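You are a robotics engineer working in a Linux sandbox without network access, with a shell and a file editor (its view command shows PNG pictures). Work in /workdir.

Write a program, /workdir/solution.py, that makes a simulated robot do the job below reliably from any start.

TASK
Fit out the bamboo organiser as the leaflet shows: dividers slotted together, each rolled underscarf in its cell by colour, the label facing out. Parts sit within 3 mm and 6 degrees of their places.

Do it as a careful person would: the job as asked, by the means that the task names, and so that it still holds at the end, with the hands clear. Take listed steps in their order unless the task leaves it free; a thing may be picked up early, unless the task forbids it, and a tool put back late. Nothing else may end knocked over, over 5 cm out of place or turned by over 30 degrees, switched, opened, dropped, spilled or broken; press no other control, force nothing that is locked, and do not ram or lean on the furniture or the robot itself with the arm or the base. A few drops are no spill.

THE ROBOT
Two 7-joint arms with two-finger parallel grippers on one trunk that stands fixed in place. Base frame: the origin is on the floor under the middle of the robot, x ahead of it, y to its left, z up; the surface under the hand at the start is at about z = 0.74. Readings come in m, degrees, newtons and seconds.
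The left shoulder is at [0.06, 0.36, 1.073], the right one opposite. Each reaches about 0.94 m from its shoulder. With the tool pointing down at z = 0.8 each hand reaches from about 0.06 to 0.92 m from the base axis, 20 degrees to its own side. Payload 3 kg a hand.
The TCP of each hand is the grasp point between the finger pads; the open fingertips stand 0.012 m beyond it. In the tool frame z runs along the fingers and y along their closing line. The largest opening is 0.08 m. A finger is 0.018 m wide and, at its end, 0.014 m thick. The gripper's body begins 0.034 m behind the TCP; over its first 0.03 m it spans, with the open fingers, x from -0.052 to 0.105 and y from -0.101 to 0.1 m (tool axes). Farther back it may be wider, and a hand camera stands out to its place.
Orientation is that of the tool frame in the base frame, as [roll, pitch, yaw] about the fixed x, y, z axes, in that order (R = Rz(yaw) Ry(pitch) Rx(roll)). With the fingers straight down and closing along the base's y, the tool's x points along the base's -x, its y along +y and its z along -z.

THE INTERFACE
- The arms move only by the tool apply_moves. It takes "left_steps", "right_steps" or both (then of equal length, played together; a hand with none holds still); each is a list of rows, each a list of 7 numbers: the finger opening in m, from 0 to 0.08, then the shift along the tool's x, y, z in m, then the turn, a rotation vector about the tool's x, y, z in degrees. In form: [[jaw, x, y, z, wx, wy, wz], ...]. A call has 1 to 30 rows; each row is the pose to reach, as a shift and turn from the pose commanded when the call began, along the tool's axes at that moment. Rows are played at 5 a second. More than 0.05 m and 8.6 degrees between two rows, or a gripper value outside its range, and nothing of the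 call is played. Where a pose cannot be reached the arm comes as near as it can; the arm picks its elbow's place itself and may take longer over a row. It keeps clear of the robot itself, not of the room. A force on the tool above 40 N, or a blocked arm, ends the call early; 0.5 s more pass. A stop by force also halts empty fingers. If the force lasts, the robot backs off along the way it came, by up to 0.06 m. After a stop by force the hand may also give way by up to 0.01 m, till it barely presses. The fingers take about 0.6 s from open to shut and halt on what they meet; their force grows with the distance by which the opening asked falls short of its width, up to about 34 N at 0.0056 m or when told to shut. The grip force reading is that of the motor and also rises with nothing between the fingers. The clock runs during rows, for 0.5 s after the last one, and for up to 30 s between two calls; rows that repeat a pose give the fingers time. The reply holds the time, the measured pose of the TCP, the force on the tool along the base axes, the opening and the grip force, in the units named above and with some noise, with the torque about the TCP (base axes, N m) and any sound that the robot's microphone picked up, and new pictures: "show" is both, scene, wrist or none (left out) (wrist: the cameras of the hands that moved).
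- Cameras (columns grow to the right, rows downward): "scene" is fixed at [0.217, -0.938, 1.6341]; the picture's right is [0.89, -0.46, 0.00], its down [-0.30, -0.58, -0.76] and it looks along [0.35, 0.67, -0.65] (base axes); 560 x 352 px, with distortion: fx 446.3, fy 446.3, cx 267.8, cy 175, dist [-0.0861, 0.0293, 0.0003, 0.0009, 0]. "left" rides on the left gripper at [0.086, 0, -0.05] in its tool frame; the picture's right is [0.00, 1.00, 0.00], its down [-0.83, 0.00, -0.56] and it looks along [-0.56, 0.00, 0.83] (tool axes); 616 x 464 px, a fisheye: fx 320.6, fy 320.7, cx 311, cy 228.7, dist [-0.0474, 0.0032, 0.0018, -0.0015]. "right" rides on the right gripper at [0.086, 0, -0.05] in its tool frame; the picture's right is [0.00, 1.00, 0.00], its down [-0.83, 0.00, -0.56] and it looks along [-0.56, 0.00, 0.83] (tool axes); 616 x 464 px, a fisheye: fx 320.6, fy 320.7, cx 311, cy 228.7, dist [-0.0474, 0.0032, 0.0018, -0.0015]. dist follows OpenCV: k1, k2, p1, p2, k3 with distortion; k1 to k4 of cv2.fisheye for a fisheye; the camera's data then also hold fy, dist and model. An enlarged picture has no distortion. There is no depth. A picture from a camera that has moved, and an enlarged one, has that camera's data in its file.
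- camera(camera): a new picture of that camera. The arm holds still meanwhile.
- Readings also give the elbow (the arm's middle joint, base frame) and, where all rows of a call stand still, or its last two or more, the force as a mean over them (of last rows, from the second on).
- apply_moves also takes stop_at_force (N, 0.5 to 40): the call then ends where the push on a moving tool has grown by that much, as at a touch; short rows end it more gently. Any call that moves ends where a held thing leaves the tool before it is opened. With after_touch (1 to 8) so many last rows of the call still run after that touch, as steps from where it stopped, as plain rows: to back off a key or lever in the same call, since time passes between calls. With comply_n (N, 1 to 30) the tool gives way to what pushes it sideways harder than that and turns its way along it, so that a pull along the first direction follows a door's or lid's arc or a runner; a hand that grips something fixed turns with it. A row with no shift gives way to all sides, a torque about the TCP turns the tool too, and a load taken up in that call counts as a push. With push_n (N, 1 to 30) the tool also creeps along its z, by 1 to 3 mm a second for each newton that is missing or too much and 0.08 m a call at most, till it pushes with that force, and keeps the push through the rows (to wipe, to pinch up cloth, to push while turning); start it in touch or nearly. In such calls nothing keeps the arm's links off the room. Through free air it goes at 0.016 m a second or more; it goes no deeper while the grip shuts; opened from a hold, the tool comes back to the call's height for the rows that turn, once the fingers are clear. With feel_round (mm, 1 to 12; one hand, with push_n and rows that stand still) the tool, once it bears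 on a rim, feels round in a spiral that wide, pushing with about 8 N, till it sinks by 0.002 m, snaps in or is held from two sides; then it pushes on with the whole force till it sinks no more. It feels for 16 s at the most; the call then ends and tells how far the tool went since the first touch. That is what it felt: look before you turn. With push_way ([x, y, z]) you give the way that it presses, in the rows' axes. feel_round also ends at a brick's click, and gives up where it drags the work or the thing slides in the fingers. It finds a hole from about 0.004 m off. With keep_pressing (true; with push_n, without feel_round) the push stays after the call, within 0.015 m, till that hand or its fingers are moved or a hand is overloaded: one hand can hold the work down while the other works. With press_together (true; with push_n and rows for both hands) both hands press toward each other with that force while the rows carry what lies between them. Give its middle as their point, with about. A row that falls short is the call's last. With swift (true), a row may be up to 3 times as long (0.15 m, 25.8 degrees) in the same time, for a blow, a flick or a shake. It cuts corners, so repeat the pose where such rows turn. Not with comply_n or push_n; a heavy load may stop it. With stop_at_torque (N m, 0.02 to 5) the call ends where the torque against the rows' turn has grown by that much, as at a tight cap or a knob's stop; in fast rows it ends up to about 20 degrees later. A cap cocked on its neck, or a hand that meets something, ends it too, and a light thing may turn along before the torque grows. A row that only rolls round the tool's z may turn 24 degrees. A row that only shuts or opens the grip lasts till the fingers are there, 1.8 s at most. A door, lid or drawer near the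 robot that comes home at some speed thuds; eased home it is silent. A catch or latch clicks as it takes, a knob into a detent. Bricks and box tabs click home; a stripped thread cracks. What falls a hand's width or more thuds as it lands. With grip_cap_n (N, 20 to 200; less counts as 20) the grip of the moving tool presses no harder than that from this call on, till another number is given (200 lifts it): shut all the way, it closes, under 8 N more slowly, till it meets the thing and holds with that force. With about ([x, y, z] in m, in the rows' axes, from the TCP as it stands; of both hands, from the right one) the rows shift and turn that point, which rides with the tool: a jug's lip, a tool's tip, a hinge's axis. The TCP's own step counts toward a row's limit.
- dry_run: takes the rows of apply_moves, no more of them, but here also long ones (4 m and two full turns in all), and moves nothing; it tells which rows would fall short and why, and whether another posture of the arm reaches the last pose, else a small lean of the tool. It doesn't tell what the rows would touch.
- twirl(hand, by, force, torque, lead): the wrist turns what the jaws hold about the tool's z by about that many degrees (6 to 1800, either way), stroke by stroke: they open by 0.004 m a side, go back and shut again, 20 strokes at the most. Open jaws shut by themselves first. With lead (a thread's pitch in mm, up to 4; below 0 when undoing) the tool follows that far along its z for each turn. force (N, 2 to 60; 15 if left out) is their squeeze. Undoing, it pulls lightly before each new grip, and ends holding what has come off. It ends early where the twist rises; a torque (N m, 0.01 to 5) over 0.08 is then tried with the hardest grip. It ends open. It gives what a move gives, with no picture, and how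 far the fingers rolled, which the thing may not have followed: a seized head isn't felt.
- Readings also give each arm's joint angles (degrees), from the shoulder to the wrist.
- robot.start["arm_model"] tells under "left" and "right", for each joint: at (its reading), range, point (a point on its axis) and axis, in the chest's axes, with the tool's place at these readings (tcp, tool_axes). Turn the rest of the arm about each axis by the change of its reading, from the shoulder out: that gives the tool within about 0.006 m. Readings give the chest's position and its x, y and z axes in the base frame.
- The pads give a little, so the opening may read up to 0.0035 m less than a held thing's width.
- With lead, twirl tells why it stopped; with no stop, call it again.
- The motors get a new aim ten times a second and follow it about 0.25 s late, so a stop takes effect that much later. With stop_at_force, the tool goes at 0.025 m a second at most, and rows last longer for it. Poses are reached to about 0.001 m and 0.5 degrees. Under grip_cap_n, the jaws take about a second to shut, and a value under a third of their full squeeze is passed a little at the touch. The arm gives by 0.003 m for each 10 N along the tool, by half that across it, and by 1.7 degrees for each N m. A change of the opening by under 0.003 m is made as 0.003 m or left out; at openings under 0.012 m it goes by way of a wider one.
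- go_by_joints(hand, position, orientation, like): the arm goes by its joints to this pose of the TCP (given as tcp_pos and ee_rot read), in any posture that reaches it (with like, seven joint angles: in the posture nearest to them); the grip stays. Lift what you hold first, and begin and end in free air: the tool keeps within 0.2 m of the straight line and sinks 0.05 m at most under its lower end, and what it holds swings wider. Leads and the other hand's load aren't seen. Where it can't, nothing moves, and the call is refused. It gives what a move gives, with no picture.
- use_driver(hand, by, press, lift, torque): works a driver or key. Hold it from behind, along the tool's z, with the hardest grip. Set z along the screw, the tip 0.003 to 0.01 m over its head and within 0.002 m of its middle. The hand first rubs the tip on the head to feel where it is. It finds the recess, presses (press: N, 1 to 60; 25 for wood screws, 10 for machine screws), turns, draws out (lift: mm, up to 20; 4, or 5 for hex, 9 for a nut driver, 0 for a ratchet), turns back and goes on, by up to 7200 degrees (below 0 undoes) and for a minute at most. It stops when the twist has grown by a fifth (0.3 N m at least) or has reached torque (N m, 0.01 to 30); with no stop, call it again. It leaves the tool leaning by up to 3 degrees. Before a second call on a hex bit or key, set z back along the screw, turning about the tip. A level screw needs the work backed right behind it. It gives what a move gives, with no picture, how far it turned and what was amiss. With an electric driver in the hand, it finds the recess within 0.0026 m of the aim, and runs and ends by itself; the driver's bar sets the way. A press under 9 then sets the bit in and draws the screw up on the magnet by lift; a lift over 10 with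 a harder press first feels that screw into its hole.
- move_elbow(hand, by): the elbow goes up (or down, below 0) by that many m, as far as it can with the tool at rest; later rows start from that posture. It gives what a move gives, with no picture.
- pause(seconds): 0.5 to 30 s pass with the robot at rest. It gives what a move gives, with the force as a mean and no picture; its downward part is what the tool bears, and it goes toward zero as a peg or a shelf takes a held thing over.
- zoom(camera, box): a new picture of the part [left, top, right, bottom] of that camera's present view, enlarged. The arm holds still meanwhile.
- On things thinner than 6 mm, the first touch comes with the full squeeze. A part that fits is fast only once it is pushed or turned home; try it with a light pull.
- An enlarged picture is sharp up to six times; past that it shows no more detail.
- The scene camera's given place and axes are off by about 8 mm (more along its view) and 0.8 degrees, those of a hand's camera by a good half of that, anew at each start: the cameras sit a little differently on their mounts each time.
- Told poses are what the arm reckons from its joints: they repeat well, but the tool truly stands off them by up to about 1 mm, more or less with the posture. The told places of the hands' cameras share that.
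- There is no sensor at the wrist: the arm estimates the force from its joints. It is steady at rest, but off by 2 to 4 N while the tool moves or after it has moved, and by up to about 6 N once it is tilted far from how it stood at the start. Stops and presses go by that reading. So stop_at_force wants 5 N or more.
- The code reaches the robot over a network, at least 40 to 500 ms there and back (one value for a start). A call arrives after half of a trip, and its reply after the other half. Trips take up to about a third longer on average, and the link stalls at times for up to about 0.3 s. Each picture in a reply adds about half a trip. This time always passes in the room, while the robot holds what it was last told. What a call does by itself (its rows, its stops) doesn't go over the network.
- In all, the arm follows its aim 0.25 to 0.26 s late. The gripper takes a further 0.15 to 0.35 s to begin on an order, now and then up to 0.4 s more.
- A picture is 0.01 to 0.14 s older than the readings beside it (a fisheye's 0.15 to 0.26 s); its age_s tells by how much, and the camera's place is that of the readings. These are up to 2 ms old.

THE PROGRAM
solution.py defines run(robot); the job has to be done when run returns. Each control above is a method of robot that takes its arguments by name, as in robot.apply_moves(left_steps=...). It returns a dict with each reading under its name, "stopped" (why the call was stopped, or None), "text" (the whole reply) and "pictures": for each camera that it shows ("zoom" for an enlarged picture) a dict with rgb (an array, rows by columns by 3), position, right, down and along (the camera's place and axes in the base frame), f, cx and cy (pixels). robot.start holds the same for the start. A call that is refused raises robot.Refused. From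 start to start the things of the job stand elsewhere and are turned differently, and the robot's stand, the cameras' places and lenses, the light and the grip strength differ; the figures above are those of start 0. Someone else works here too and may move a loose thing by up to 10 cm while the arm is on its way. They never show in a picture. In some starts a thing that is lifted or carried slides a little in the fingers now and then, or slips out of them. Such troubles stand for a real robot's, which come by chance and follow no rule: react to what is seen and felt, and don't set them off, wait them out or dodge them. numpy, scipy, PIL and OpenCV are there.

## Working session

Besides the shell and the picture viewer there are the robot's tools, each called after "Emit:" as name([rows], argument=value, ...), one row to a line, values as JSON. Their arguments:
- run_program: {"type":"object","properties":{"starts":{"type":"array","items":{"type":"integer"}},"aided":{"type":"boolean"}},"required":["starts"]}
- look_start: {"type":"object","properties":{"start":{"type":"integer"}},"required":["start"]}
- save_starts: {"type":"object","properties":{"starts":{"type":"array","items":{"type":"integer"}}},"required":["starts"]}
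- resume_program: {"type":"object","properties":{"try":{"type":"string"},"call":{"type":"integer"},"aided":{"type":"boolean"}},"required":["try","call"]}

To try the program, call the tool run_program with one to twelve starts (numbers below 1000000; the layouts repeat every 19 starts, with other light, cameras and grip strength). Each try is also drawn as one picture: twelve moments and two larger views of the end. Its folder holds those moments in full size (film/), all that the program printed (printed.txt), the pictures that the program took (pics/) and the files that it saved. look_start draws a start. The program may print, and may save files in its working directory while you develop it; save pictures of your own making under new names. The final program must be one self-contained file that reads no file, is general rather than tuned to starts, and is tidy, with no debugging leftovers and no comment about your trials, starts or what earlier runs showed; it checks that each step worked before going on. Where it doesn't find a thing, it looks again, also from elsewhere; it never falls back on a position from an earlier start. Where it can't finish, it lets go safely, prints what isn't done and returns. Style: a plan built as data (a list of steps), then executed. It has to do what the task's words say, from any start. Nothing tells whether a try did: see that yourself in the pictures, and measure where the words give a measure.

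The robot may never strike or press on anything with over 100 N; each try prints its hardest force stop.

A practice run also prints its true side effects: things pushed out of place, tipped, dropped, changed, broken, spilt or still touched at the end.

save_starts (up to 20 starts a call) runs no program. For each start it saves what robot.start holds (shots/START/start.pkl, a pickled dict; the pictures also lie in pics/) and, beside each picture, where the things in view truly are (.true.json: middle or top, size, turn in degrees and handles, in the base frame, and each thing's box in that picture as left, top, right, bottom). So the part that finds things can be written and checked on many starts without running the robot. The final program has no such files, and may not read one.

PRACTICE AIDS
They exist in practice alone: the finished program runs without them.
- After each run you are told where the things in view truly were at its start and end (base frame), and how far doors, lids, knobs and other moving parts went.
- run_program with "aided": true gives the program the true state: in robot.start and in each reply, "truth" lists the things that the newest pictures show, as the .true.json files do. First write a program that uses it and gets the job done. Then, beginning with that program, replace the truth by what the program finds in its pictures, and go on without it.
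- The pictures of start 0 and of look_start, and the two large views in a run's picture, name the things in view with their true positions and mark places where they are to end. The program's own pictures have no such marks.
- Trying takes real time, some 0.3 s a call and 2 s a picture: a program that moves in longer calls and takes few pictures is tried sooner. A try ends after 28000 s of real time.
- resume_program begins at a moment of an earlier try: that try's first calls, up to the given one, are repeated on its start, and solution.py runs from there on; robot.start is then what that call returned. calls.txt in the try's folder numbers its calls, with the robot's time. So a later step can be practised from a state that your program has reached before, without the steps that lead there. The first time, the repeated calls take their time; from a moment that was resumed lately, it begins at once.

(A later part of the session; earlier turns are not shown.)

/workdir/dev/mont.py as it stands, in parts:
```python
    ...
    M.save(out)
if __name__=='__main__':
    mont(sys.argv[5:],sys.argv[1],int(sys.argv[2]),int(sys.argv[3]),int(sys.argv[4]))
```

View /workdir/pics/a.png

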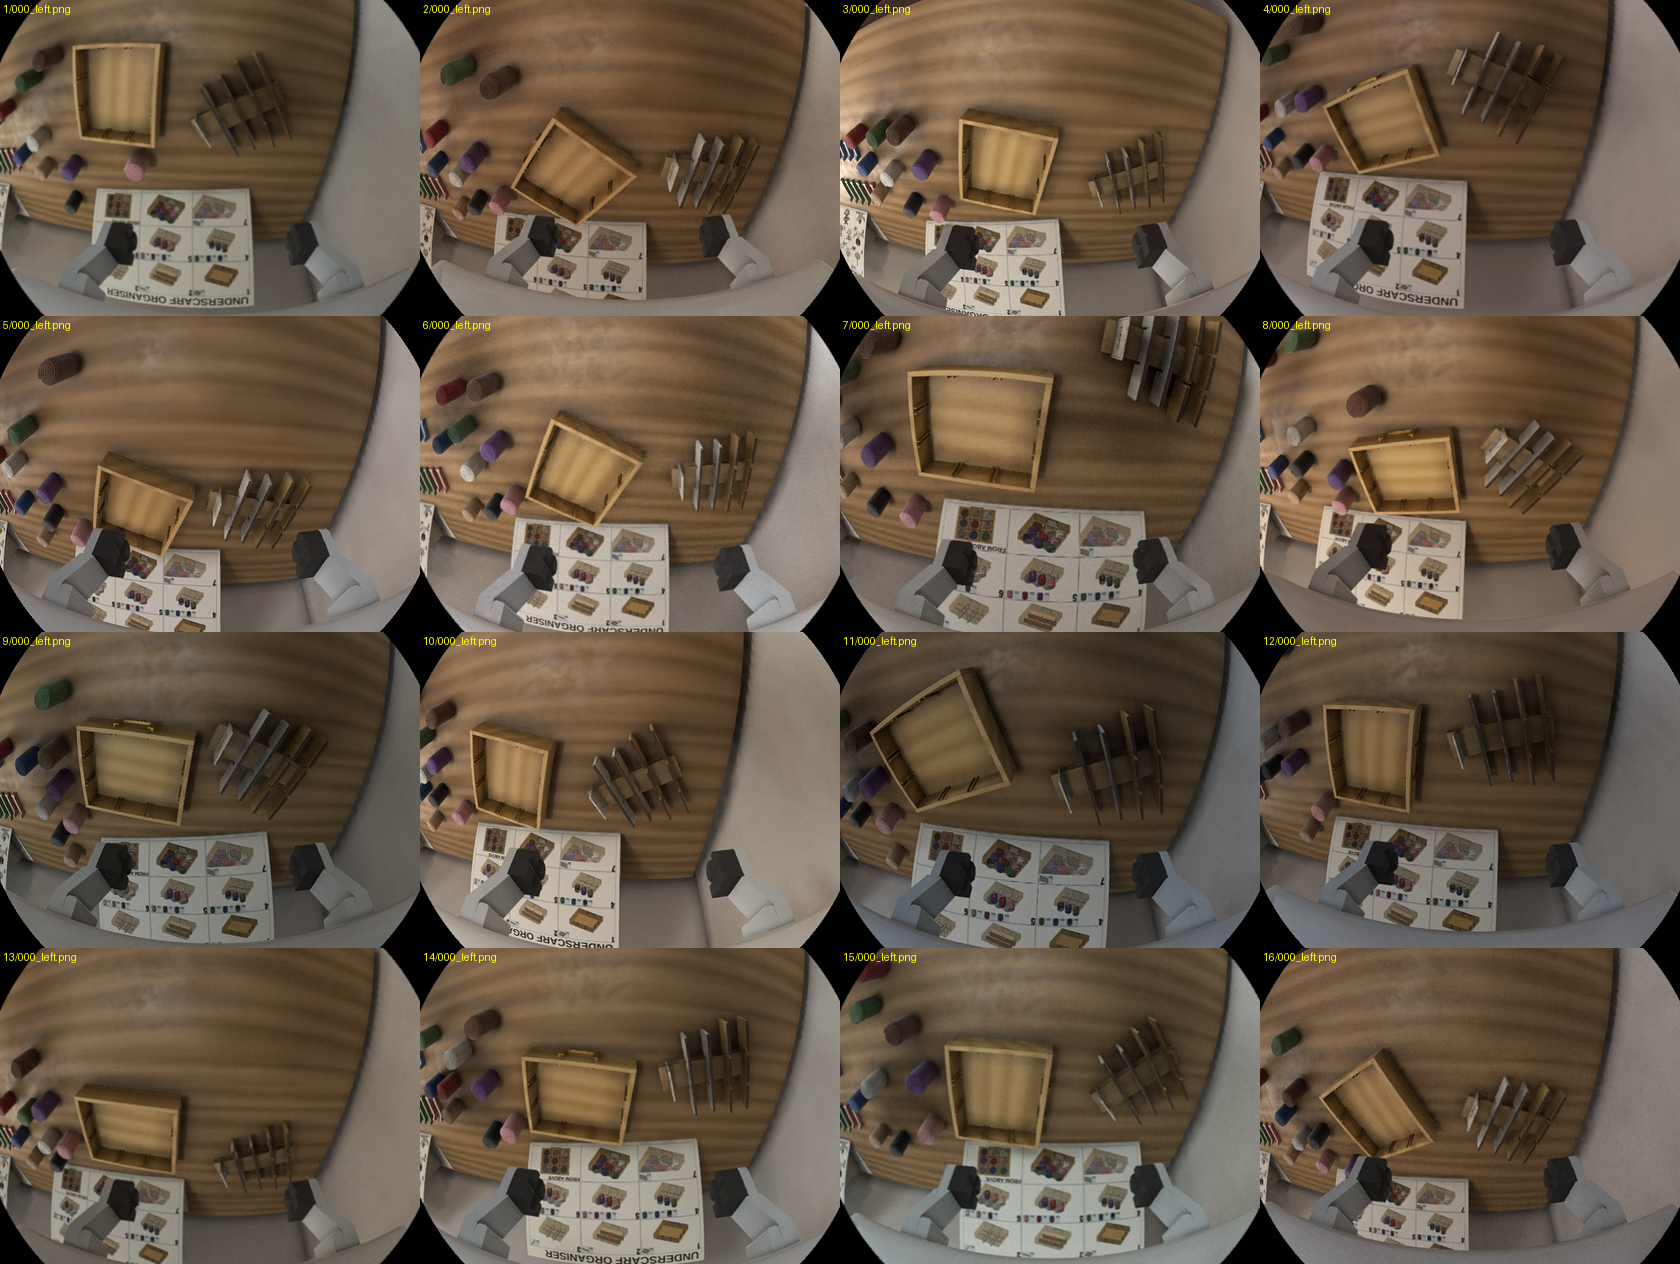

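```bash
cd /workdir; python3 -c "
import pickle,numpy as np
from scipy.spatial.transform import Rotation as Rot
np.set_printoptions(precision=4,suppress=True,linewidth=200)
S=pickle.load(open('runs/004_start0/shots.pkl','rb'))
for i,s in enumerate(S):
    d=s['rd'];p=s['pic'];h='left'
    R=Rot.from_euler('xyz',d[h+'_ee_rot'],degrees=True).as_matrix()
    ex=''
    if 'cmd' in s: ex=(str(np.round((np.array(d['left_tcp_pos'])-s['cmd'][0])*1000,1)),str(np.round(Rot.from_matrix(s['cmd'][1].T@R).as_rotvec(degrees=True),2)))
    print(i,R.T@(p['position']-d[h+'_tcp_pos']),R.T@p['along'],R.T@p['right'],p['f'],p['cx'],p['cy'],s.get('box',''),ex)
"
```

```text
0 [ 0.0859 -0.0008 -0.0505] [-0.563   0.0014  0.8264] [ 0.0005  1.     -0.0013] 320.6 311.0 228.7  ('[ 0.  -0.3  0.1]', '[ 0.1  0.1 -0. ]')
1 [ 0.0864 -0.0007 -0.05  ] [-0.5637  0.0001  0.8261] [0.0004 1.     0.0001] 320.6 311.0 228.7  ('[-1.   0.7  0.6]', '[-0.06  0.   -0.09]')
2 [ 0.0863  0.0004 -0.0501] [-0.561   0.0002  0.8278] [-0.0008  1.     -0.0007] 320.6 311.0 228.7  ('[ 0.  -0.3  0.3]', '[ 0.28 -0.   -0.18]')
3 [ 0.0855  0.0019 -0.0506] [-0.5618 -0.0012  0.8273] [-0.0027  1.     -0.0004] 320.6 311.0 228.7  ('[8.8 4.3 0.4]', '[-4.53 -0.02  9.06]')
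4 [ 0.0864 -0.0004 -0.0502] [-0.5636 -0.0004  0.826 ] [0.0009 1.0001 0.001 ] 320.6 311.0 228.7  ('[ 0.5 -0.5  0.6]', '[-2.75 -0.21  9.95]')
5 [ 0.0865 -0.0004 -0.0503] [-0.5637 -0.0003  0.826 ] [0.001  1.     0.0011] 1353.1 552.9 929.0 [208, 46, 318, 156] 
6 [ 0.0857  0.0003 -0.0501] [-0.562   0.0001  0.8271] [ 0.0001  0.9999 -0.0001] 320.6 311.0 228.7  ('[ 7.8 15.5  0.4]', '[-0.13  0.29 10.3 ]')
7 [ 0.0856  0.0002 -0.0501] [-0.562   0.0002  0.8271] [ 0.0003  1.     -0.0001] 1717.0 92.7 254.5 [294, 183, 404, 293] 
8 [ 0.0857  0.0003 -0.0501] [-0.562   0.0002  0.8271] [ 0.0004  0.9999 -0.0001] 1710.6 131.3 466.1 [287, 146, 397, 256] 
9 [ 0.0865  0.0009 -0.0504] [-0.5617 -0.0011  0.8273] [-0.0009  1.      0.0006] 320.6 311.0 228.7  ('[0. 0. 0.]', '[0. 0. 0.]')
10 [ 0.0864  0.0009 -0.0505] [-0.5617 -0.0012  0.8273] [-0.0009  1.      0.0008] 1298.3 614.7 -320.4 [194, 306, 304, 416] 
11 [ 0.0867  0.0007 -0.0504] [-0.5616 -0.0006  0.8273] [-0.0004  1.      0.0005] 320.6 311.0 228.7  ('[0. 0. 0.]', '[0. 0. 0.]')
12 [ 0.0865  0.0008 -0.0504] [-0.5615 -0.0007  0.8275] [-0.0002  1.0001  0.0007] 1132.0 580.4 -404.3 [197, 338, 307, 448] 
13 [ 0.0864  0.0008 -0.0505] [-0.5615 -0.0009  0.8274] [-0.0002  1.0001  0.0009] 946.3 922.8 -285.1 [104, 320, 214, 430] 
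14 [ 0.0858 -0.0003 -0.0504] [-0.5624 -0.      0.8269] [0.0002 0.9999 0.0002] 320.6 311.0 228.7  ('[-0.1  0.1 -0.1]', '[-0.3  0.1  0.1]')
15 [ 0.0858 -0.0003 -0.0504] [-0.5623 -0.0002  0.8269] [0.     1.     0.0003] 1154.7 307.8 398.4 [231, 126, 391, 286] 
16 [ 0.0857 -0.0007 -0.0505] [-0.5634  0.0004  0.8263] [-0.0008  1.     -0.0011] 320.6 311.0 228.7  ('[ 0.3  0.4 -0.1]', '[-0.02  0.1  -0.29]')
17 [ 0.0856 -0.0006 -0.0505] [-0.5635  0.0003  0.8262] [-0.001   1.     -0.0011] 1258.0 303.3 650.1 [242, 80, 382, 220] 
18 [ 0.0856 -0.0006 -0.0505] [-0.5635  0.0003  0.8262] [-0.001   1.     -0.0011] 1132.0 679.5 631.2 [153, 83, 293, 223] 
19 [ 0.0856 -0.0006 -0.0505] [-0.5636  0.0003  0.8262] [-0.0009  1.     -0.0011] 1123.7 -74.0 626.1 [332, 84, 472, 224] 
20 [ 0.0866 -0.0002 -0.0493] [-0.5621  0.0002  0.827 ] [0.0009 1.     0.0005] 320.6 311.0 228.7  ('[0. 0. 0.]', '[0. 0. 0.]')
21 [ 0.0868 -0.0001 -0.0502] [-0.5625 -0.0001  0.8268] [-0.0002  1.     -0.0001] 320.6 311.0 228.7  ('[0. 0. 0.]', '[0. 0. 0.]')
22 [ 0.0859 -0.0007 -0.0503] [-0.5631  0.0005  0.8264] [ 0.0001  1.     -0.0003] 320.6 311.0 228.7  ('[0.2 0.5 0.3]', '[ 0.04 -0.   -0.09]')
23 [ 0.0857 -0.0009 -0.0505] [-0.5621  0.0011  0.827 ] [ 0.0006  1.     -0.0009] 320.6 311.0 228.7  ('[0. 0. 0.]', '[0. 0. 0.]')
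24 [ 0.0858 -0.0009 -0.0505] [-0.5621  0.0013  0.8271] [ 0.0007  1.     -0.0012] 1190.7 298.0 1085.5 [258, 0, 368, 109] 
25 [ 0.0858 -0.0008 -0.0505] [-0.5621  0.0014  0.8271] [ 0.0007  1.     -0.0013] 1061.4 7.6 1026.9 [324, 1, 434, 111] 
26 [ 0.0858 -0.0008 -0.0505] [-0.5621  0.0015  0.8271] [ 0.0007  1.     -0.0013] 834.6 -316.0 895.1 [422, 18, 532, 128] 
27 [ 0.0858 -0.0008 -0.0505] [-0.5621  0.0014  0.8271] [ 0.0007  1.     -0.0013] 1428.8 291.8 -328.9 [259, 301, 369, 411] 
28 [ 0.0859 -0.0006 -0.0507] [-0.5628 -0.0007  0.8266] [-0.0004  1.      0.0006] 320.6 311.0 228.7  ('[0. 0. 0.]', '[0. 0. 0.]')
29 [ 0.0858 -0.0005 -0.0507] [-0.5628 -0.0007  0.8266] [-0.0004  1.      0.0006] 930.4 304.1 8.2 [222, 226, 402, 406] 
30 [ 0.0865  0.0006 -0.0502] [-0.5622 -0.      0.827 ] [-0.0001  1.      0.    ] 320.6 311.0 228.7  ('[-0.8  0.7 -0.7]', '[-0.02  0.2  -0.1 ]')
31 [ 0.0865  0.0007 -0.0502] [-0.5624 -0.0001  0.8269] [-0.0005  1.     -0.0001] 1354.4 326.0 329.3 [237, 154, 377, 294] 
32 [ 0.0865  0.0007 -0.0502] [-0.5624 -0.0001  0.8269] [-0.0005  1.     -0.0001] 1277.8 553.6 157.4 [186, 192, 326, 332] 
33 [ 0.0865  0.0007 -0.0502] [-0.5623 -0.0001  0.8269] [-0.0006  1.     -0.0002] 1016.8 829.3 150.4 [105, 197, 245, 337] 
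34 [ 0.0871 -0.0005 -0.0497] [-0.5625 -0.0009  0.8268] [0.0006 0.9999 0.0015] 320.6 311.0 228.7  ('[-0.6  0.5 -0.1]', '[-0.   0.1 -0. ]')
35 [ 0.0871 -0.0006 -0.0497] [-0.5625 -0.0009  0.8268] [0.0006 0.9999 0.0015] 1427.3 656.0 -27.3 [182, 235, 302, 355] 
36 [ 0.0871 -0.0007 -0.0497] [-0.5625 -0.0008  0.8268] [0.0007 1.     0.0014] 1595.8 307.8 343.1 [251, 162, 371, 282] 
```

```bash
cd /workdir; cat > dev/vis0.py <<'E'
import numpy as np, cv2, pickle
from scipy.spatial.transform import Rotation as Rot
from scipy.optimize import least_squares
from scipy.ndimage import map_coordinates, gaussian_filter1d
from PIL import Image
np.set_printoptions(precision=4,suppress=True,linewidth=200)
def rz(a): return Rot.from_euler('z',a,degrees=True).as_matrix()
def orth(M):
    u,_,v=np.linalg.svd(M); return u@v
class View:
    def __init__(s,pic):
        s.pic=pic; s.rgb=pic['rgb']
        s.R0=orth(np.array([pic['right'],pic['down'],pic['along']]).T); s.p0=np.array(pic['position'],float)
        s.fish=pic.get('model')=='fisheye'
        s.f=np.array([pic['f'],pic.get('fy',pic['f'])]); s.c=np.array([pic['cx'],pic['cy']])
        s.log=np.log(cv2.GaussianBlur(s.rgb.astype(np.float32),(0,0),0.7)+8)
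    def pose(s,m):
        return s.p0+s.R0@m[:3], s.R0@Rot.from_rotvec(m[3:6]).as_matrix()
    def project(s,P,m):
        p,R=s.pose(m); d=(np.asarray(P)-p)@R
        if s.fish:
            r=np.hypot(d[...,0],d[...,1])+1e-12; th=np.arctan2(r,d[...,2]); k=s.pic['dist']; t2=th*th
            g=th*(1+t2*(k[0]+t2*(k[1]+t2*(k[2]+t2*k[3]))))/r
        else: g=1/np.maximum(d[...,2],1e-6)
        return d[...,:2]*g[...,None]*s.f+s.c
    def ray(s,uv,m):
        p,R=s.pose(m); q=(np.asarray(uv,float)-s.c)/s.f
        if s.fish:
            rd=np.linalg.norm(q,axis=-1)+1e-12; th=rd.copy(); k=s.pic['dist']
            for _ in range(12):
                t2=th*th; th=rd/(1+t2*(k[0]+t2*(k[1]+t2*(k[2]+t2*k[3]))))
            d=np.concatenate([q*(np.sin(th)/rd)[...,None],np.cos(th)[...,None]],-1)
        else: d=np.concatenate([q,np.ones(q.shape[:-1]+(1,))],-1)
        return p,d@R.T
    def onz(s,uv,z,m):
        p,d=s.ray(uv,m); return p+d*((z-p[2])/d[...,2])[...,None]
def find_edges(v,uv,t,r,along=3):
    n=np.stack([-t[:,1],t[:,0]],1)
    o=np.arange(-r-2,r+2.01,0.5); a=np.arange(-along,along+.1,1.0)
    X=uv[:,None,None]+o[None,:,None,None]*n[:,None,None]+a[None,None,:,None]*t[:,None,None]
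    X=X.reshape(len(uv),-1,2).astype(np.float32)
    prof=cv2.remap(v.log,X[...,0],X[...,1],cv2.INTER_LINEAR,borderMode=cv2.BORDER_REPLICATE).reshape(len(uv),len(o),len(a),3).mean(2)
    g=np.linalg.norm(gaussian_filter1d(prof,1.0,axis=1,order=1),axis=2)*2
    g[:,:3]=0; g[:,-3:]=0
    k=np.argmax(g*np.exp(-0.5*(o/r)**2),1).clip(1,len(o)-2); i=np.arange(len(uv))
    for _ in range(2):
        k=np.where(g[i,(k+1).clip(0,len(o)-1)]>g[i,k],k+1,np.where(g[i,k-1]>g[i,k],k-1,k)).clip(1,len(o)-2)
    d=0.5*(g[i,k-1]-g[i,k+1])/np.minimum(g[i,k-1]-2*g[i,k]+g[i,k+1],-1e-9)
    return uv+n*(o[k]+0.5*d.clip(-1,1))[:,None],n,g[i,k]
E
cat > dev/g1.py <<'E'
from vis0 import *
S=pickle.load(open('../runs/004_start0/shots.pkl','rb'))
import sys
mode=sys.argv[1]
ids=[0,1,2,3,4,6,9,11,14,16]
V=[View(S[i]['pic']) for i in ids]
NOMP=np.array([0.086,0,-0.05]); a=np.arcsin(0.5625)
if mode=='tcp':
    for v,i in zip(V,ids):
        d=S[i]['rd']; R=Rot.from_euler('xyz',d['left_ee_rot'],degrees=True).as_matrix()
        v.p0=np.array(d['left_tcp_pos'])+R@NOMP
u=np.linspace(-0.93,0.93,40)
def model(x):
    cx,cy,yaw,z,L,W=x[6:12]
    P=[];T=[];N=[]
    for s in(-1,1):
        P.append(np.c_[u*L/2,np.full(40,s*W/2),np.zeros(40)]);T.append(np.tile([1,0,0],(40,1)));N.append(np.tile([0,s,0],(40,1)))
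        P.append(np.c_[np.full(40,s*L/2),u*W/2,np.zeros(40)]);T.append(np.tile([0,1,0],(40,1)));N.append(np.tile([s,0,0],(40,1)))
    R=rz(np.degrees(yaw))
    return np.vstack(P)@R.T+[cx,cy,z],np.vstack(T)@R.T,np.vstack(N)@R.T
x=np.r_[np.zeros(6),0.6507,0.0676,np.radians(163),0.79,0.204,0.177]
for r in (16,12,8,5,3,2,2):
    obs=[]
    P,T,N=model(x)
    for v in V:
        uv=v.project(P,x[:6]); t=v.project(P+T*1e-3,x[:6])-uv; t/=np.linalg.norm(t,axis=1)[:,None]
        p,_=v.pose(x[:6])
        ok=(uv[:,0]>25)&(uv[:,0]<590)&(uv[:,1]>8)&(uv[:,1]<400)&(((p-P)*N).sum(1)<0)&(np.linalg.norm(uv-[311,229],axis=1)<300)
        ok&=~((uv[:,1]>305)&(((uv[:,0]>60)&(uv[:,0]<195))|((uv[:,0]>390)&(uv[:,0]<530))))
        e,n,g=find_edges(v,uv[ok],t[ok],r)
        obs.append((np.where(ok)[0],e,n,g))
    def res(x):
        P,_,_=model(x)
        return np.concatenate([((v.project(P[i],x[:6])-e)*n).sum(1)*np.minimum(1,g/0.08) for v,(i,e,n,g) in zip(V,obs)]+([(x[9:12]-[0.79,0.204,0.177])*1e5] if r>6 else []))
    s=least_squares(res,x,loss='cauchy',f_scale=max(r/4,0.5),x_scale=1e-3); x=s.x
    print(r,x[:3]*1000,np.degrees(x[3:6]),x[6:8],np.degrees(x[8]),x[9:]*1000,np.median(abs(s.fun)))
P,_,_=model(x)
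for v,(i,e,n,g) in zip(V,obs):
    f=lambda y:((v.project(P[i]+y,x[:6])-e)*n).sum(1)*np.minimum(1,g/0.08)
    s=least_squares(lambda y:np.r_[f(y),y*300],np.zeros(3),loss='cauchy',f_scale=0.5,x_scale=1e-3)
    print(len(i),np.median(abs(f(np.zeros(3)))).round(2),s.x*1000,np.median(abs(s.fun)).round(2))
np.save(f'x_{mode}.npy',x)
E
cd dev; python3 g1.py cam; python3 g1.py tcp
```

```text
16 [ 8.05    3.0869 -5.2467] [ 0.6682 -1.1495  1.4687] [0.6484 0.0678] 161.39342045880124 [790.0008 204.     177.0033] 2.1759990452126137
12 [10.0374  2.1152 -6.4449] [ 0.2459 -1.3731  1.4137] [0.6483 0.0697] 161.26080537093972 [789.9995 204.0038 176.9968] 2.0202510155877578
8 [ 8.2295  2.1182 -7.2792] [ 0.1462 -0.7653  1.5047] [0.6481 0.0706] 161.31537197670247 [789.9998 204.002  176.9965] 1.3527518372211988
5 [ 8.4671  0.1762 -2.6336] [-0.3712 -0.3716  0.5795] [0.646  0.0712] 162.45995115519847 [789.7701 196.7573 169.9529] 0.5315387083965165
3 [ 8.3583 -0.3535 -1.7034] [-0.5056 -0.1207  0.1299] [0.6456 0.0717] 163.02718450196917 [789.5704 195.5322 168.9197] 0.20785004556005512
2 [ 8.3103 -0.3879 -1.6494] [-0.5098 -0.0964  0.1157] [0.6456 0.0717] 163.05006367181613 [789.4918 195.5676 168.9393] 0.192118543709958
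2 [ 8.3136 -0.3917 -1.6468] [-0.5107 -0.0975  0.1162] [0.6456 0.0717] 163.0490127267652 [789.489  195.5682 168.9394] 0.19183348711740228
121 0.18 [ 0.1404  0.112  -0.0088] 0.12
97 0.15 [ 0.0253 -0.1248 -0.029 ] 0.09
134 0.12 [ 0.1309  0.023  -0.0622] 0.09
113 1.63 [-0.5452 -1.2316 -0.2048] 0.13
85 0.3 [0.0433 0.0345 0.2814] 0.11
67 0.17 [ 0.0591 -0.0228  0.045 ] 0.15
64 0.17 [-0.1178  0.331  -0.1785] 0.1
45 0.16 [-0.0316  0.5876 -0.233 ] 0.09
22 0.2 [-0.0757  0.0206 -0.2014] 0.07
25 0.16 [-0.1282  0.035  -0.027 ] 0.11
16 [ 9.5816  2.9812 -5.7806] [ 0.6339 -1.5738  1.8582] [0.649  0.0683] 160.85703377022358 [790.001  204.002  177.0005] 1.9958744934613781
12 [ 9.7574  1.9341 -7.0527] [ 0.1172 -1.2697  1.4488] [0.6486 0.0699] 161.20216109252004 [789.9997 204.0003 176.9999] 1.9681307095115719
8 [ 8.3128  1.7969 -7.8517] [-0.0292 -0.7479  1.6685] [0.6484 0.0709] 161.1804802339558 [789.9995 203.9981 176.9994] 1.39537447289556
5 [ 8.8119  0.2016 -3.3904] [-0.4711 -0.3438  0.3997] [0.6465 0.0719] 162.68364542834996 [790.3222 196.633  169.805 ] 0.2560349773649552
3 [ 8.5055  0.3271 -3.4038] [-0.4331 -0.1516 -0.0485] [0.6463 0.0719] 163.19213144418774 [790.6581 196.1105 169.4629] 0.19529127501206303
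2 [ 8.436   0.3936 -3.4568] [-0.4142 -0.1305 -0.0763] [0.6463 0.0719] 163.22740750410983 [790.6718 196.1739 169.5178] 0.18258903043426072
2 [ 8.4272  0.3927 -3.4605] [-0.4144 -0.1279 -0.0753] [0.6463 0.0719] 163.22631446754517 [790.6685 196.1818 169.5244] 0.18166584803454833
120 0.17 [ 0.0806 -0.1636 -0.1442] 0.15
97 0.1 [-0.0475  0.0217  0.1053] 0.08
134 0.09 [-0.0107  0.0223 -0.0213] 0.1
114 0.26 [ 0.0339  0.0552 -0.2664] 0.16
85 0.39 [0.0456 0.0844 0.3826] 0.15
67 0.49 [0.4505 0.0602 0.5701] 0.25
63 0.62 [ 0.2362  0.4151 -0.2244] 0.15
45 0.14 [ 0.1046  0.3304 -0.0161] 0.12
22 0.45 [-0.3569  0.1002 -0.2129] 0.09
25 0.13 [-0.0499  0.0082  0.0282] 0.08
```

```bash
cd /workdir/dev; cat > g2.py <<'E'
from vis0 import *
S=pickle.load(open('../runs/004_start0/shots.pkl','rb'))
x=np.load('x_cam.npy'); m=x[:6]
def ortho(v,m,c,yaw,z,half=(0.13,0.115),px=0.0004):
    gx,gy=np.meshgrid(np.arange(-half[0],half[0],px),-np.arange(-half[1],half[1],px))
    P=np.stack([gx,gy,0*gx],-1)@rz(yaw).T+[c[0],c[1],z]
    uv=v.project(P,m).astype(np.float32)
    return cv2.remap(v.rgb,uv[...,0],uv[...,1],cv2.INTER_CUBIC)
out=[]
for i in (0,1,2,3):
    im=ortho(View(S[i]['pic']),m,x[6:8],np.degrees(x[8]),0.79).copy()
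    for sx in(-1,1):
        for sy in(-1,1):
            cv2.circle(im,(int((0.13+sx*x[10]/2)/0.0004),int((0.115+sy*x[11]/2)/0.0004)),2,(255,0,0),-1)
    out.append(im)
Image.fromarray(np.vstack([np.hstack(out[:2]),np.hstack(out[2:])])).save('../pics/a.png')
E
python3 g2.py
```

```text
(no output)
```

View /workdir/pics/a.png

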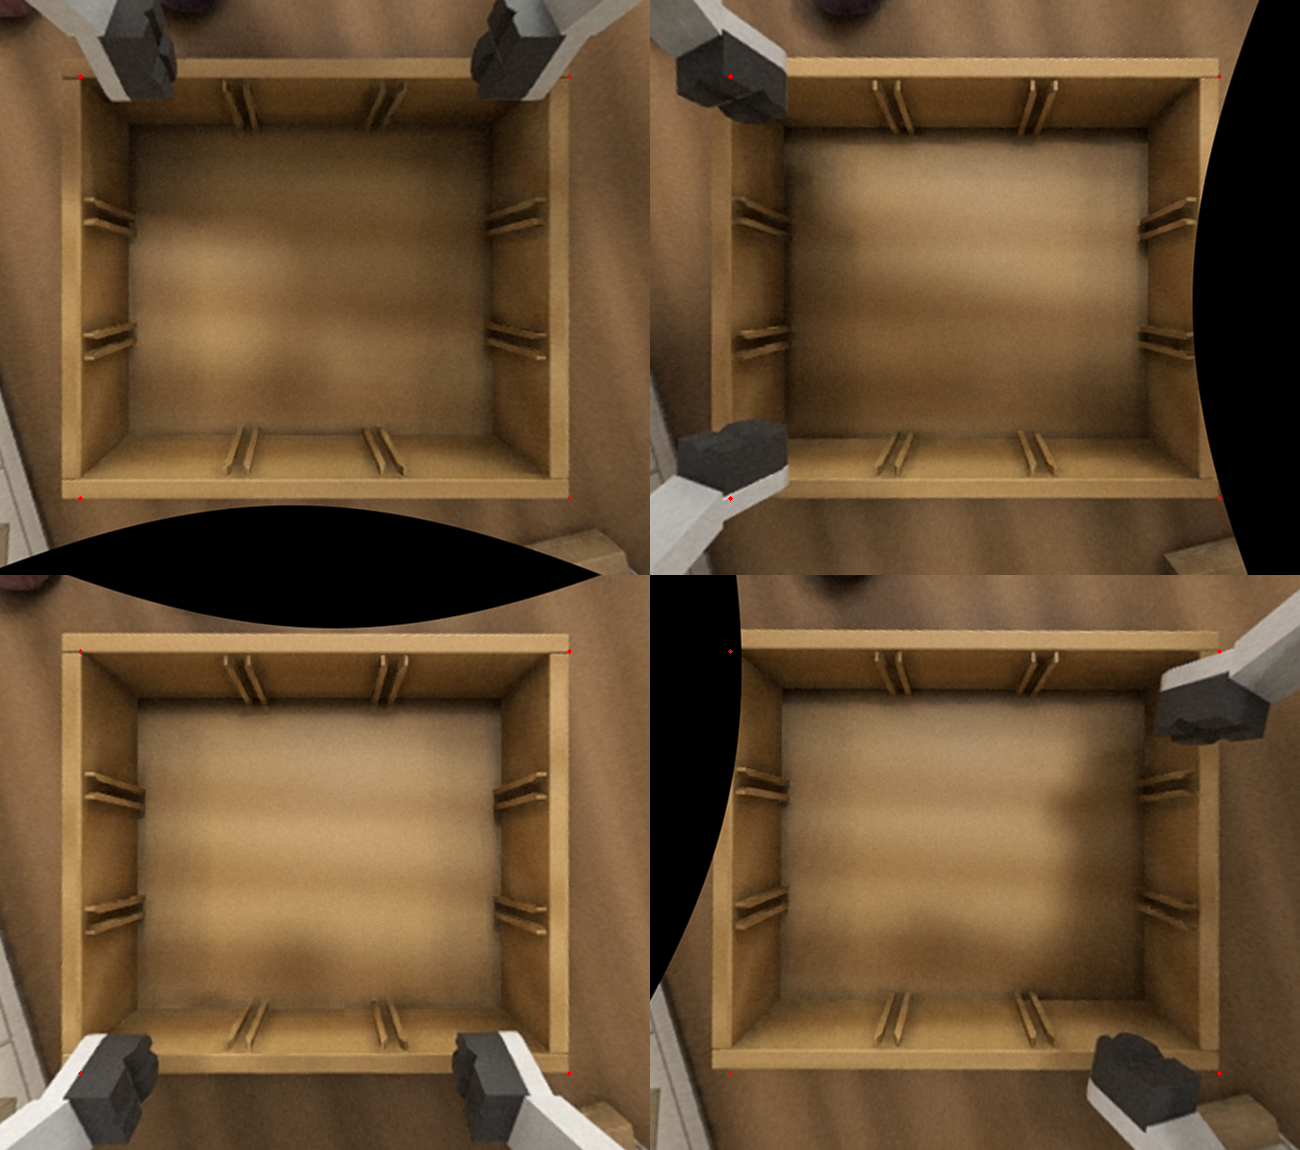

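```bash
cd /workdir/dev; cat > g1.py <<'E'
from vis0 import *
S=pickle.load(open('../runs/004_start0/shots.pkl','rb'))
import sys
mode=sys.argv[1]
ids=[0,1,2,4,6,14,16]
V=[View(S[i]['pic']) for i in ids]
NOMP=np.array([0.086,0,-0.05]); a=np.arcsin(0.5625)
if mode=='tcp':
    for v,i in zip(V,ids):
        d=S[i]['rd']; R=Rot.from_euler('xyz',d['left_ee_rot'],degrees=True).as_matrix()
        v.p0=np.array(d['left_tcp_pos'])+R@NOMP
u=np.linspace(-0.93,0.93,40)
def model(x):
    cx,cy,yaw,z,L0,W0,t=x[6:13]
    P=[];T=[];N=[]
    for L,W in((L0,W0),(L0-2*t,W0-2*t)):
      for s in(-1,1):
        P.append(np.c_[u*L/2,np.full(40,s*W/2),np.zeros(40)]);T.append(np.tile([1,0,0],(40,1)));N.append(np.tile([0,s,0],(40,1)))
        P.append(np.c_[np.full(40,s*L/2),u*W/2,np.zeros(40)]);T.append(np.tile([0,1,0],(40,1)));N.append(np.tile([s,0,0],(40,1)))
    R=rz(np.degrees(yaw))
    return np.vstack(P)@R.T+[cx,cy,z],np.vstack(T)@R.T,np.vstack(N)@R.T
x=np.r_[0.0083,-0.0004,-0.0016,np.radians([-0.5,-0.1,0.1]),0.6482,0.0671,np.radians(163),0.79,0.204,0.177,0.008]
for r in (5,4,3,2,2):
    obs=[]
    P,T,N=model(x)
    for v in V:
        uv=v.project(P,x[:6]); t=v.project(P+T*1e-3,x[:6])-uv; t/=np.linalg.norm(t,axis=1)[:,None]
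        p,_=v.pose(x[:6])
        ok=(uv[:,0]>25)&(uv[:,0]<590)&(uv[:,1]>8)&(uv[:,1]<400)&(np.linalg.norm(uv-[311,229],axis=1)<300)
        ok&=~((uv[:,1]>305)&(((uv[:,0]>60)&(uv[:,0]<195))|((uv[:,0]>390)&(uv[:,0]<530))))
        e,n,g=find_edges(v,uv[ok],t[ok],r)
        obs.append((np.where(ok)[0],e,n,g))
    def res(x):
        P,_,_=model(x)
        return np.concatenate([((v.project(P[i],x[:6])-e)*n).sum(1)*np.minimum(1,g/0.08) for v,(i,e,n,g) in zip(V,obs)])
    s=least_squares(res,x,loss='cauchy',f_scale=max(r/4,0.5),x_scale=1e-3); x=s.x
    print(r,x[:3]*1000,np.degrees(x[3:6]),x[6:8],np.degrees(x[8]),x[9:]*1000,np.median(abs(s.fun)))
P,_,_=model(x)
for v,(i,e,n,g) in zip(V,obs):
    f=lambda y:((v.project(P[i]+y,x[:6])-e)*n).sum(1)*np.minimum(1,g/0.08)
    s=least_squares(lambda y:np.r_[f(y),y*300],np.zeros(3),loss='cauchy',f_scale=0.5,x_scale=1e-3)
    print(len(i),np.median(abs(f(np.zeros(3)))).round(2),s.x*1000,np.median(abs(s.fun)).round(2))
np.save(f'x_{mode}.npy',x)
E
python3 g1.py cam; python3 g1.py tcp
```

```text
5 [ 8.2517 -0.3972 -1.3783] [-0.4925 -0.0658  0.1048] [0.6483 0.0668] 163.05256554889144 [789.1571 203.6109 176.8864   7.8685] 0.19103078107005295
4 [ 8.2424 -0.4171 -1.3723] [-0.501 -0.064  0.104] [0.6483 0.0668] 163.05728138924493 [789.1289 203.6325 176.861    7.8627] 0.18472520414753982
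3 [ 8.2176 -0.3685 -1.4531] [-0.4939 -0.0574  0.1092] [0.6483 0.0668] 163.05631013623534 [789.2048 203.6507 176.8701   7.8714] 0.1821536139063622
2 [ 8.1731 -0.3174 -1.5251] [-0.485  -0.0462  0.1223] [0.6483 0.0668] 163.0501303445816 [789.2722 203.6657 176.8828   7.879 ] 0.17954485918212884
2 [ 8.1699 -0.3157 -1.5274] [-0.4847 -0.0452  0.1221] [0.6483 0.0668] 163.05029818814828 [789.2745 203.6665 176.8827   7.879 ] 0.17695478923083438
254 0.14 [ 0.0756  0.0449 -0.0358] 0.13
193 0.17 [ 0.0124 -0.1565 -0.0537] 0.14
254 0.1 [ 0.0235  0.0585 -0.0426] 0.09
163 0.22 [0.0513 0.0947 0.2046] 0.2
132 0.23 [-0.1088 -0.0418 -0.0513] 0.25
121 0.41 [-0.0943 -0.1485 -0.2607] 0.28
126 0.21 [-0.0387 -0.0047 -0.0711] 0.18
5 [ 8.1606 -0.1178 -2.28  ] [-0.4711 -0.0883  0.0564] [0.6488 0.0669] 163.09748559929196 [789.6232 203.9062 177.1383   7.8732] 0.22784348763766255
4 [ 8.1091 -0.0162 -2.4288] [-0.4535 -0.0736  0.0509] [0.6488 0.0669] 163.10595884536335 [789.7443 203.9736 177.1737   7.8953] 0.2094032206479623
3 [ 8.0779  0.0394 -2.5279] [-0.4456 -0.0657  0.055 ] [0.6488 0.0669] 163.10509317091496 [789.8237 204.0244 177.2005   7.9089] 0.19777464764134012
2 [ 8.0334  0.1304 -2.6583] [-0.4283 -0.0538  0.0585] [0.6489 0.0669] 163.10279835983133 [789.9414 204.0742 177.2222   7.9254] 0.18666419906673423
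2 [ 8.0338  0.1293 -2.6608] [-0.4289 -0.0538  0.0579] [0.6489 0.0669] 163.10320510171076 [789.9427 204.0753 177.2217   7.9248] 0.18747025470530865
254 0.2 [ 0.1102 -0.0253 -0.2036] 0.14
195 0.13 [-0.0676  0.0224  0.0934] 0.11
254 0.12 [ 0.0788 -0.0029 -0.0163] 0.09
163 0.27 [0.017  0.0383 0.2688] 0.21
133 0.22 [-0.0088  0.0058  0.0406] 0.21
121 0.55 [-0.5025 -0.0863 -0.372 ] 0.34
127 0.19 [-0.0809 -0.03   -0.1446] 0.17
```

```bash
cd /workdir/dev; cat > g3.py <<'E'
from vis0 import *
S=pickle.load(open('../runs/004_start0/shots.pkl','rb'))
x=np.load('x_cam.npy'); m=x[:6]
Rb=rz(np.degrees(x[8])); c=np.r_[x[6:8],x[9]-0.05]
def plane(i,o,ea,eb,ra,rb,px=0.04,R=Rb,c=c,step=2,gain=1.5):
    v=View(S[i]['pic'])
    a,b=np.meshgrid(np.arange(*ra,px),np.arange(rb[1],rb[0],-px))
    P=(np.array(o)+a[...,None]*np.array(ea)+b[...,None]*np.array(eb))/1000@R.T+c
    uv=v.project(P,m).astype(np.float32)
    im=(cv2.remap(v.rgb,uv[...,0],uv[...,1],cv2.INTER_CUBIC)*gain).clip(0,255).astype(np.uint8)
    for t in np.arange(np.ceil(ra[0]/step)*step,ra[1],step):
        X=int((t-ra[0])/px); im[::4,X]=(0,255,255); cv2.putText(im,'%g'%t,(X+1,10),0,0.35,(255,255,255))
    for t in np.arange(np.ceil(rb[0]/step)*step,rb[1],step):
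        Y=min(int((rb[1]-t)/px),len(im)-1); im[Y,::4]=(0,255,255); cv2.putText(im,'%g'%t,(1,Y-1),0,0.35,(255,255,255))
    cv2.putText(im,'%d %s'%(i,o),(30,30),0,0.5,(255,255,0))
    return im
def save(ims,cols,name='../pics/a.png'):
    h=max(i.shape[0] for i in ims); w=max(i.shape[1] for i in ims)
    M=np.zeros((h*((len(ims)+cols-1)//cols),w*cols,3),np.uint8)
    for k,i in enumerate(ims): M[(k//cols)*h:(k//cols)*h+i.shape[0],(k%cols)*w:(k%cols)*w+i.shape[1]]=i
    Image.fromarray(M).save(name)
X,Y,Z=np.eye(3)
if __name__=='__main__':
    for i in (5,7,15,17,18,19): print(i,(View(S[i]['pic']).pose(m)[0]-c)@Rb*1000)
    save([plane(5,(0,0,45),Y,X,(17,39),(84,104)),
          plane(7,(90.5,0,0),Y,Z,(17,39),(32,52)),
          plane(8,(90.5,0,0),Y,Z,(17,39),(0,20)),
          plane(18,(0,0,36),X,Y,(20,42),(-98,-78)),
          plane(19,(0,0,36),X,Y,(-42,-20),(-98,-78)),
          plane(15,(0,-93.5,0),X,Z,(-40,4),(0,44),px=0.08),
          ],3)
E
python3 g3.py
```

```text
5 [ 82.604    6.2763 137.7671]
7 [ 28.7687  32.9414 127.7318]
15 [  -8.496  -162.0298  152.2533]
17 [  -8.0463 -101.8211  142.4845]
18 [  -8.0463 -101.8207  142.4846]
19 [  -8.0462 -101.8218  142.4845]
```

View /workdir/pics/a.png

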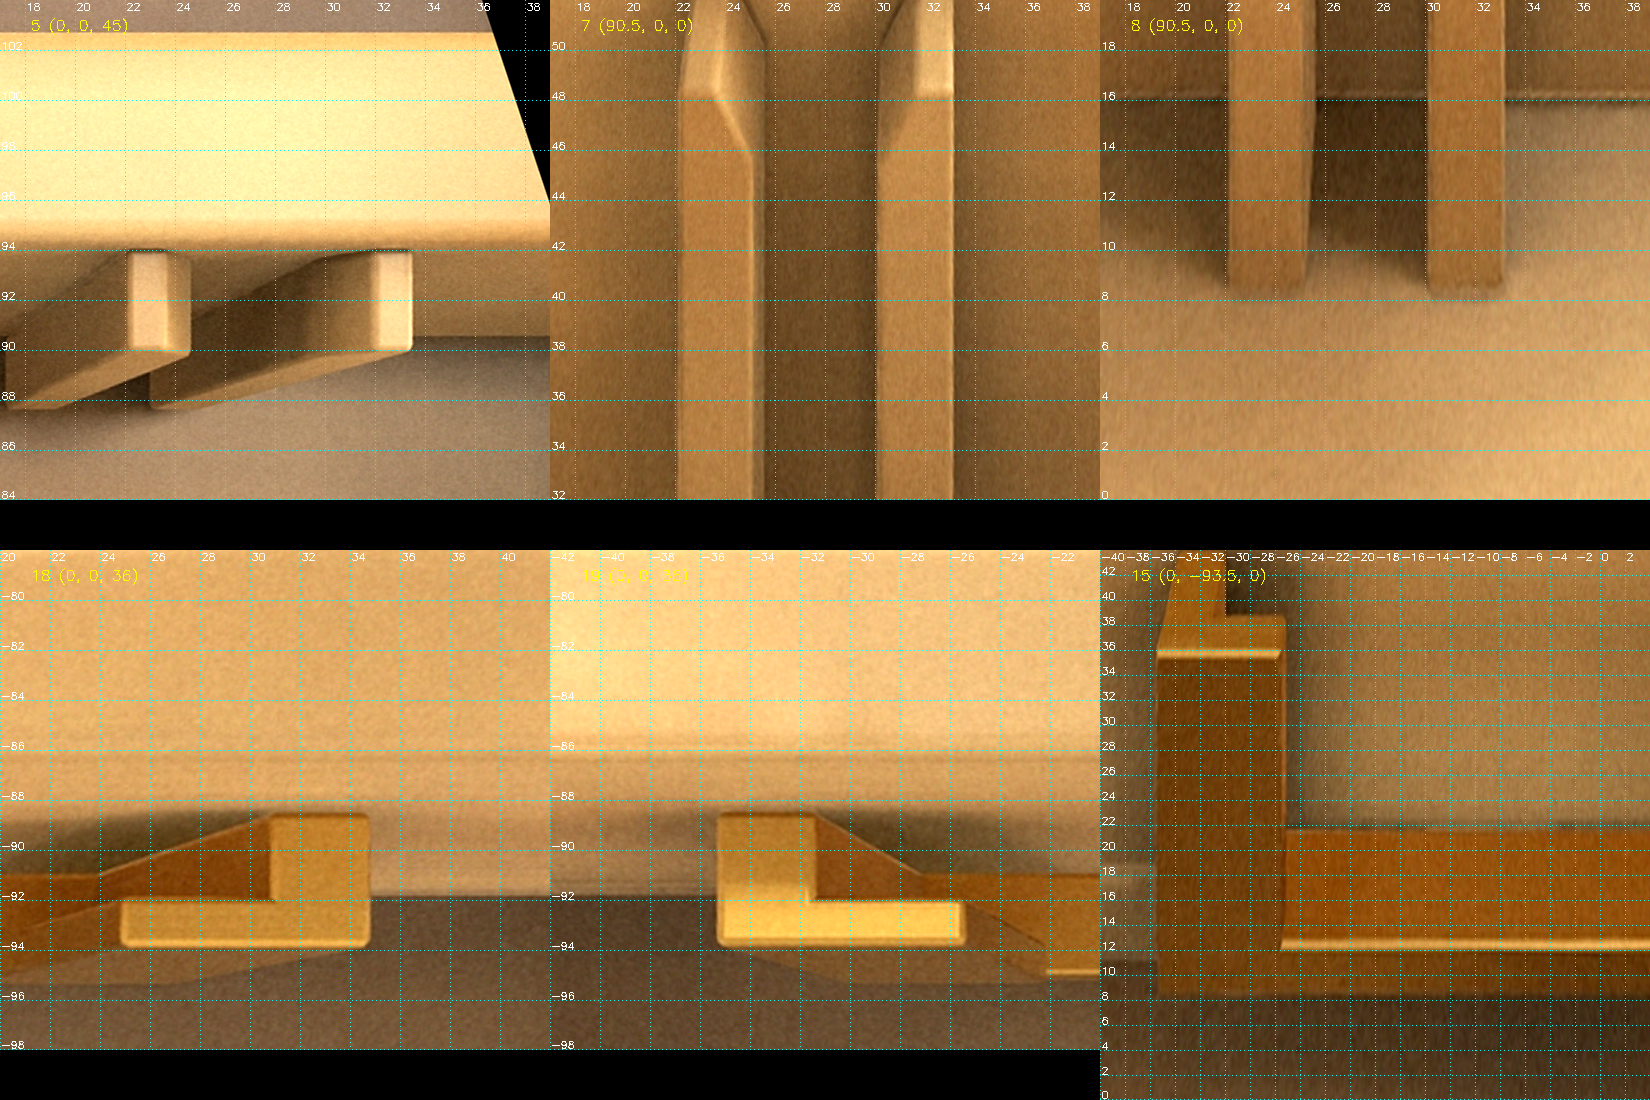

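```bash
cd /workdir; cat > dev/base.py <<'E'
import numpy as np, cv2, pickle
from scipy.spatial.transform import Rotation as Rot
from PIL import Image
np.set_printoptions(precision=4,suppress=True,linewidth=200)
def rz(a): return Rot.from_euler('z',a,degrees=True).as_matrix()
def tool(yaw, pitch=0.0, roll=0.0):
    return Rot.from_euler('ZYX', [yaw, -pitch, roll], degrees=True).as_matrix() @ np.diag([-1., 1., -1.])
class Log:
    def __init__(s, robot):
        s.robot=robot; s.start=robot.start; s.Refused=robot.Refused; s.log=[('start',{},robot.start)]; s.last=robot.start
    def __getattr__(s, name):
        def f(**kw):
            r=getattr(s.robot,name)(**kw); s.log.append((name,kw,r))
            if 'left_tcp_pos' in r: s.last=r
            return r
        return f
    def save(s): pickle.dump(s.log,open('log.pkl','wb'))
class Arm:
    def __init__(s, robot, side):
        s.robot, s.side = robot, side
        s.jaw = 0.08; s.yaw=0
    def get(s,k): return s.robot.last[s.side+'_'+k]
    @property
    def p(s): return np.array(s.get('tcp_pos'))
    @property
    def R(s): return Rot.from_euler('xyz', s.get('ee_rot'), degrees=True).as_matrix()
    @property
    def a(s):
        y,p,r=Rot.from_matrix(s.R@np.diag([-1.,1,-1])).as_euler('ZYX',degrees=True)
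        return np.array([s.yaw+(y-s.yaw+180)%360-180,-p,r])
    def go(s, p=None, a=None, jaw=None, step=0.035, ang=8.0, hold=1, **kw):
        p = s.p if p is None else np.array(p, float)
        a = s.a if a is None else np.r_[a,0,0][:3]
        jaw = s.jaw if jaw is None else jaw
        while True:
            p0,R0,a0=s.p,s.R,s.a
            n = max(1, int(np.ceil(max(np.linalg.norm(p-p0) / step, np.linalg.norm(a-a0) / ang))))
            m = min(n, 22)
            rows = [[jaw, *(R0.T@(p-p0) * k / n), *Rot.from_matrix(R0.T@tool(*(a0+(a-a0)*k/n))).as_rotvec(degrees=True)] for k in range(1, m + 1)]
            rows += [rows[-1]] * hold
            k2=dict(kw)
            if m<n: k2.pop('show',None)
            r = s.robot.apply_moves(**{s.side + '_steps': [[float(x) for x in row] for row in rows]}, **k2)
            s.jaw = jaw; s.yaw=a0[0]+(a[0]-a0[0])*m/n
            if r['stopped']:
                print('STOPPED', r['stopped']); break
            if m == n: break
        print(len(s.robot.log)-1,s.side[0],r['clock'],s.p,((s.p-p)*1000).round(1),(s.a-a).round(2),s.get('joint angles'),s.get('elbow'),'F',s.get('force'),'w',s.get('width'),s.get('gripper_force'),[ (k,r[k]) for k in r if 'reach' in k or 'sound' in k])
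        return r
    def look(s):
        return s.robot.camera(camera=s.side)['pictures'][s.side]
def run(robot):
    robot=Log(robot)
    try: main(robot)
    finally: robot.save()
E
cat > dev/exp4.py <<'E'
def main(robot):
    L, R = Arm(robot, 'left'), Arm(robot, 'right')
    # view the left hand from the right camera
    L.go([0.45,0.12,0.93],[0,0],jaw=0.02)
    R.go([0.45,-0.13,0.97],[90,45])
    R.look(); robot.zoom(camera='right',box=[190,60,430,300])
    L.go([0.45,0.12,0.93],[-90,0],jaw=0.02)
    R.look(); robot.zoom(camera='right',box=[190,60,430,300])
    robot.zoom(camera='right',box=[260,100,360,200])
    R.go([0.45,-0.3,1.0],[0,0])
    Rr=rz(-3); K=lambda *p: np.array([0.570,0.332,0.74])+Rr@np.array(p)/1000
    Rb=rz(163.05); B=lambda *p: np.array([0.6488,0.0669,0.74])+Rb@np.array(p)/1000
    for ky,tgt,yaw in ((76,B(0,27.5,0),-16.95),(38,B(0,-27.5,0),-16.95),(0,B(32,0,0),-106.95),(-38,B(-32,0,0),-106.95)):
        L.go(K(0,ky,100),[-3,0],jaw=0.02,show='wrist')
        L.go(K(0,ky,38),[-3,0],step=0.02)
        L.go(jaw=0,hold=4,show='wrist')
        L.go(K(0,ky,105),[-3,0],step=0.02,show='wrist')
        robot.zoom(camera='left',box=[158,10,458,310])
        L.go(tgt+[0,0,0.105],[yaw,0])
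        L.go(tgt+[0,0,0.090],[yaw,0],step=0.01,show='wrist')
        L.go(tgt+[0,0,0.090],[yaw,0])
        L.go(tgt+[0,0,0.037],[yaw,0],step=0.004,stop_at_force=8,show='wrist')
        L.go(jaw=0.016,hold=3)
        r=L.go(tgt+[0,0,0.11],[yaw,0],step=0.02,show='wrist')
        print([(t['name'],t['centre'],t['yaw'],t['tilt']) for t in r['truth'] if 'div' in t['name'] or 'bam' in t['name']])
    L.go(K(-25,-76,100),[177-360,0],jaw=0.02,show='wrist')
    L.go(K(25,-76,100),[-3,0],jaw=0.02,show='wrist')
    L.go(K(25,-76,52),[-3,0],step=0.02,show='wrist')
    L.go(jaw=0,hold=4,show='wrist')
    L.go(K(25,-76,120),[-3,0],step=0.02,show='wrist')
    robot.zoom(camera='left',box=[208,110,408,310])
    L.go(B(0,0,130),[-106,0])
    L.go(B(25,-90.3,130),[-196.95,0])
    L.go(B(25,-90.3,102),[-196.95,0],step=0.01,show='wrist')
    L.go(B(25,-90.3,90),[-196.95,0],step=0.004,stop_at_force=8,show='wrist')
    robot.zoom(camera='left',box=[208,110,408,310])
    L.go(B(25,-90.3,63),[-196.95,0],step=0.003,stop_at_force=8,show='wrist')
    L.go(jaw=0.012,hold=3)
    r=L.go(B(25,-90.3,130),[-196.95,0],step=0.02,show='wrist')
    print([(t['name'],t['centre'],t['yaw'],t['tilt']) for t in r['truth'] if 'lab' in t['name'] or 'bam' in t['name']])
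E
cat dev/base.py dev/exp4.py > solution.py
```

```text
(no output)
```

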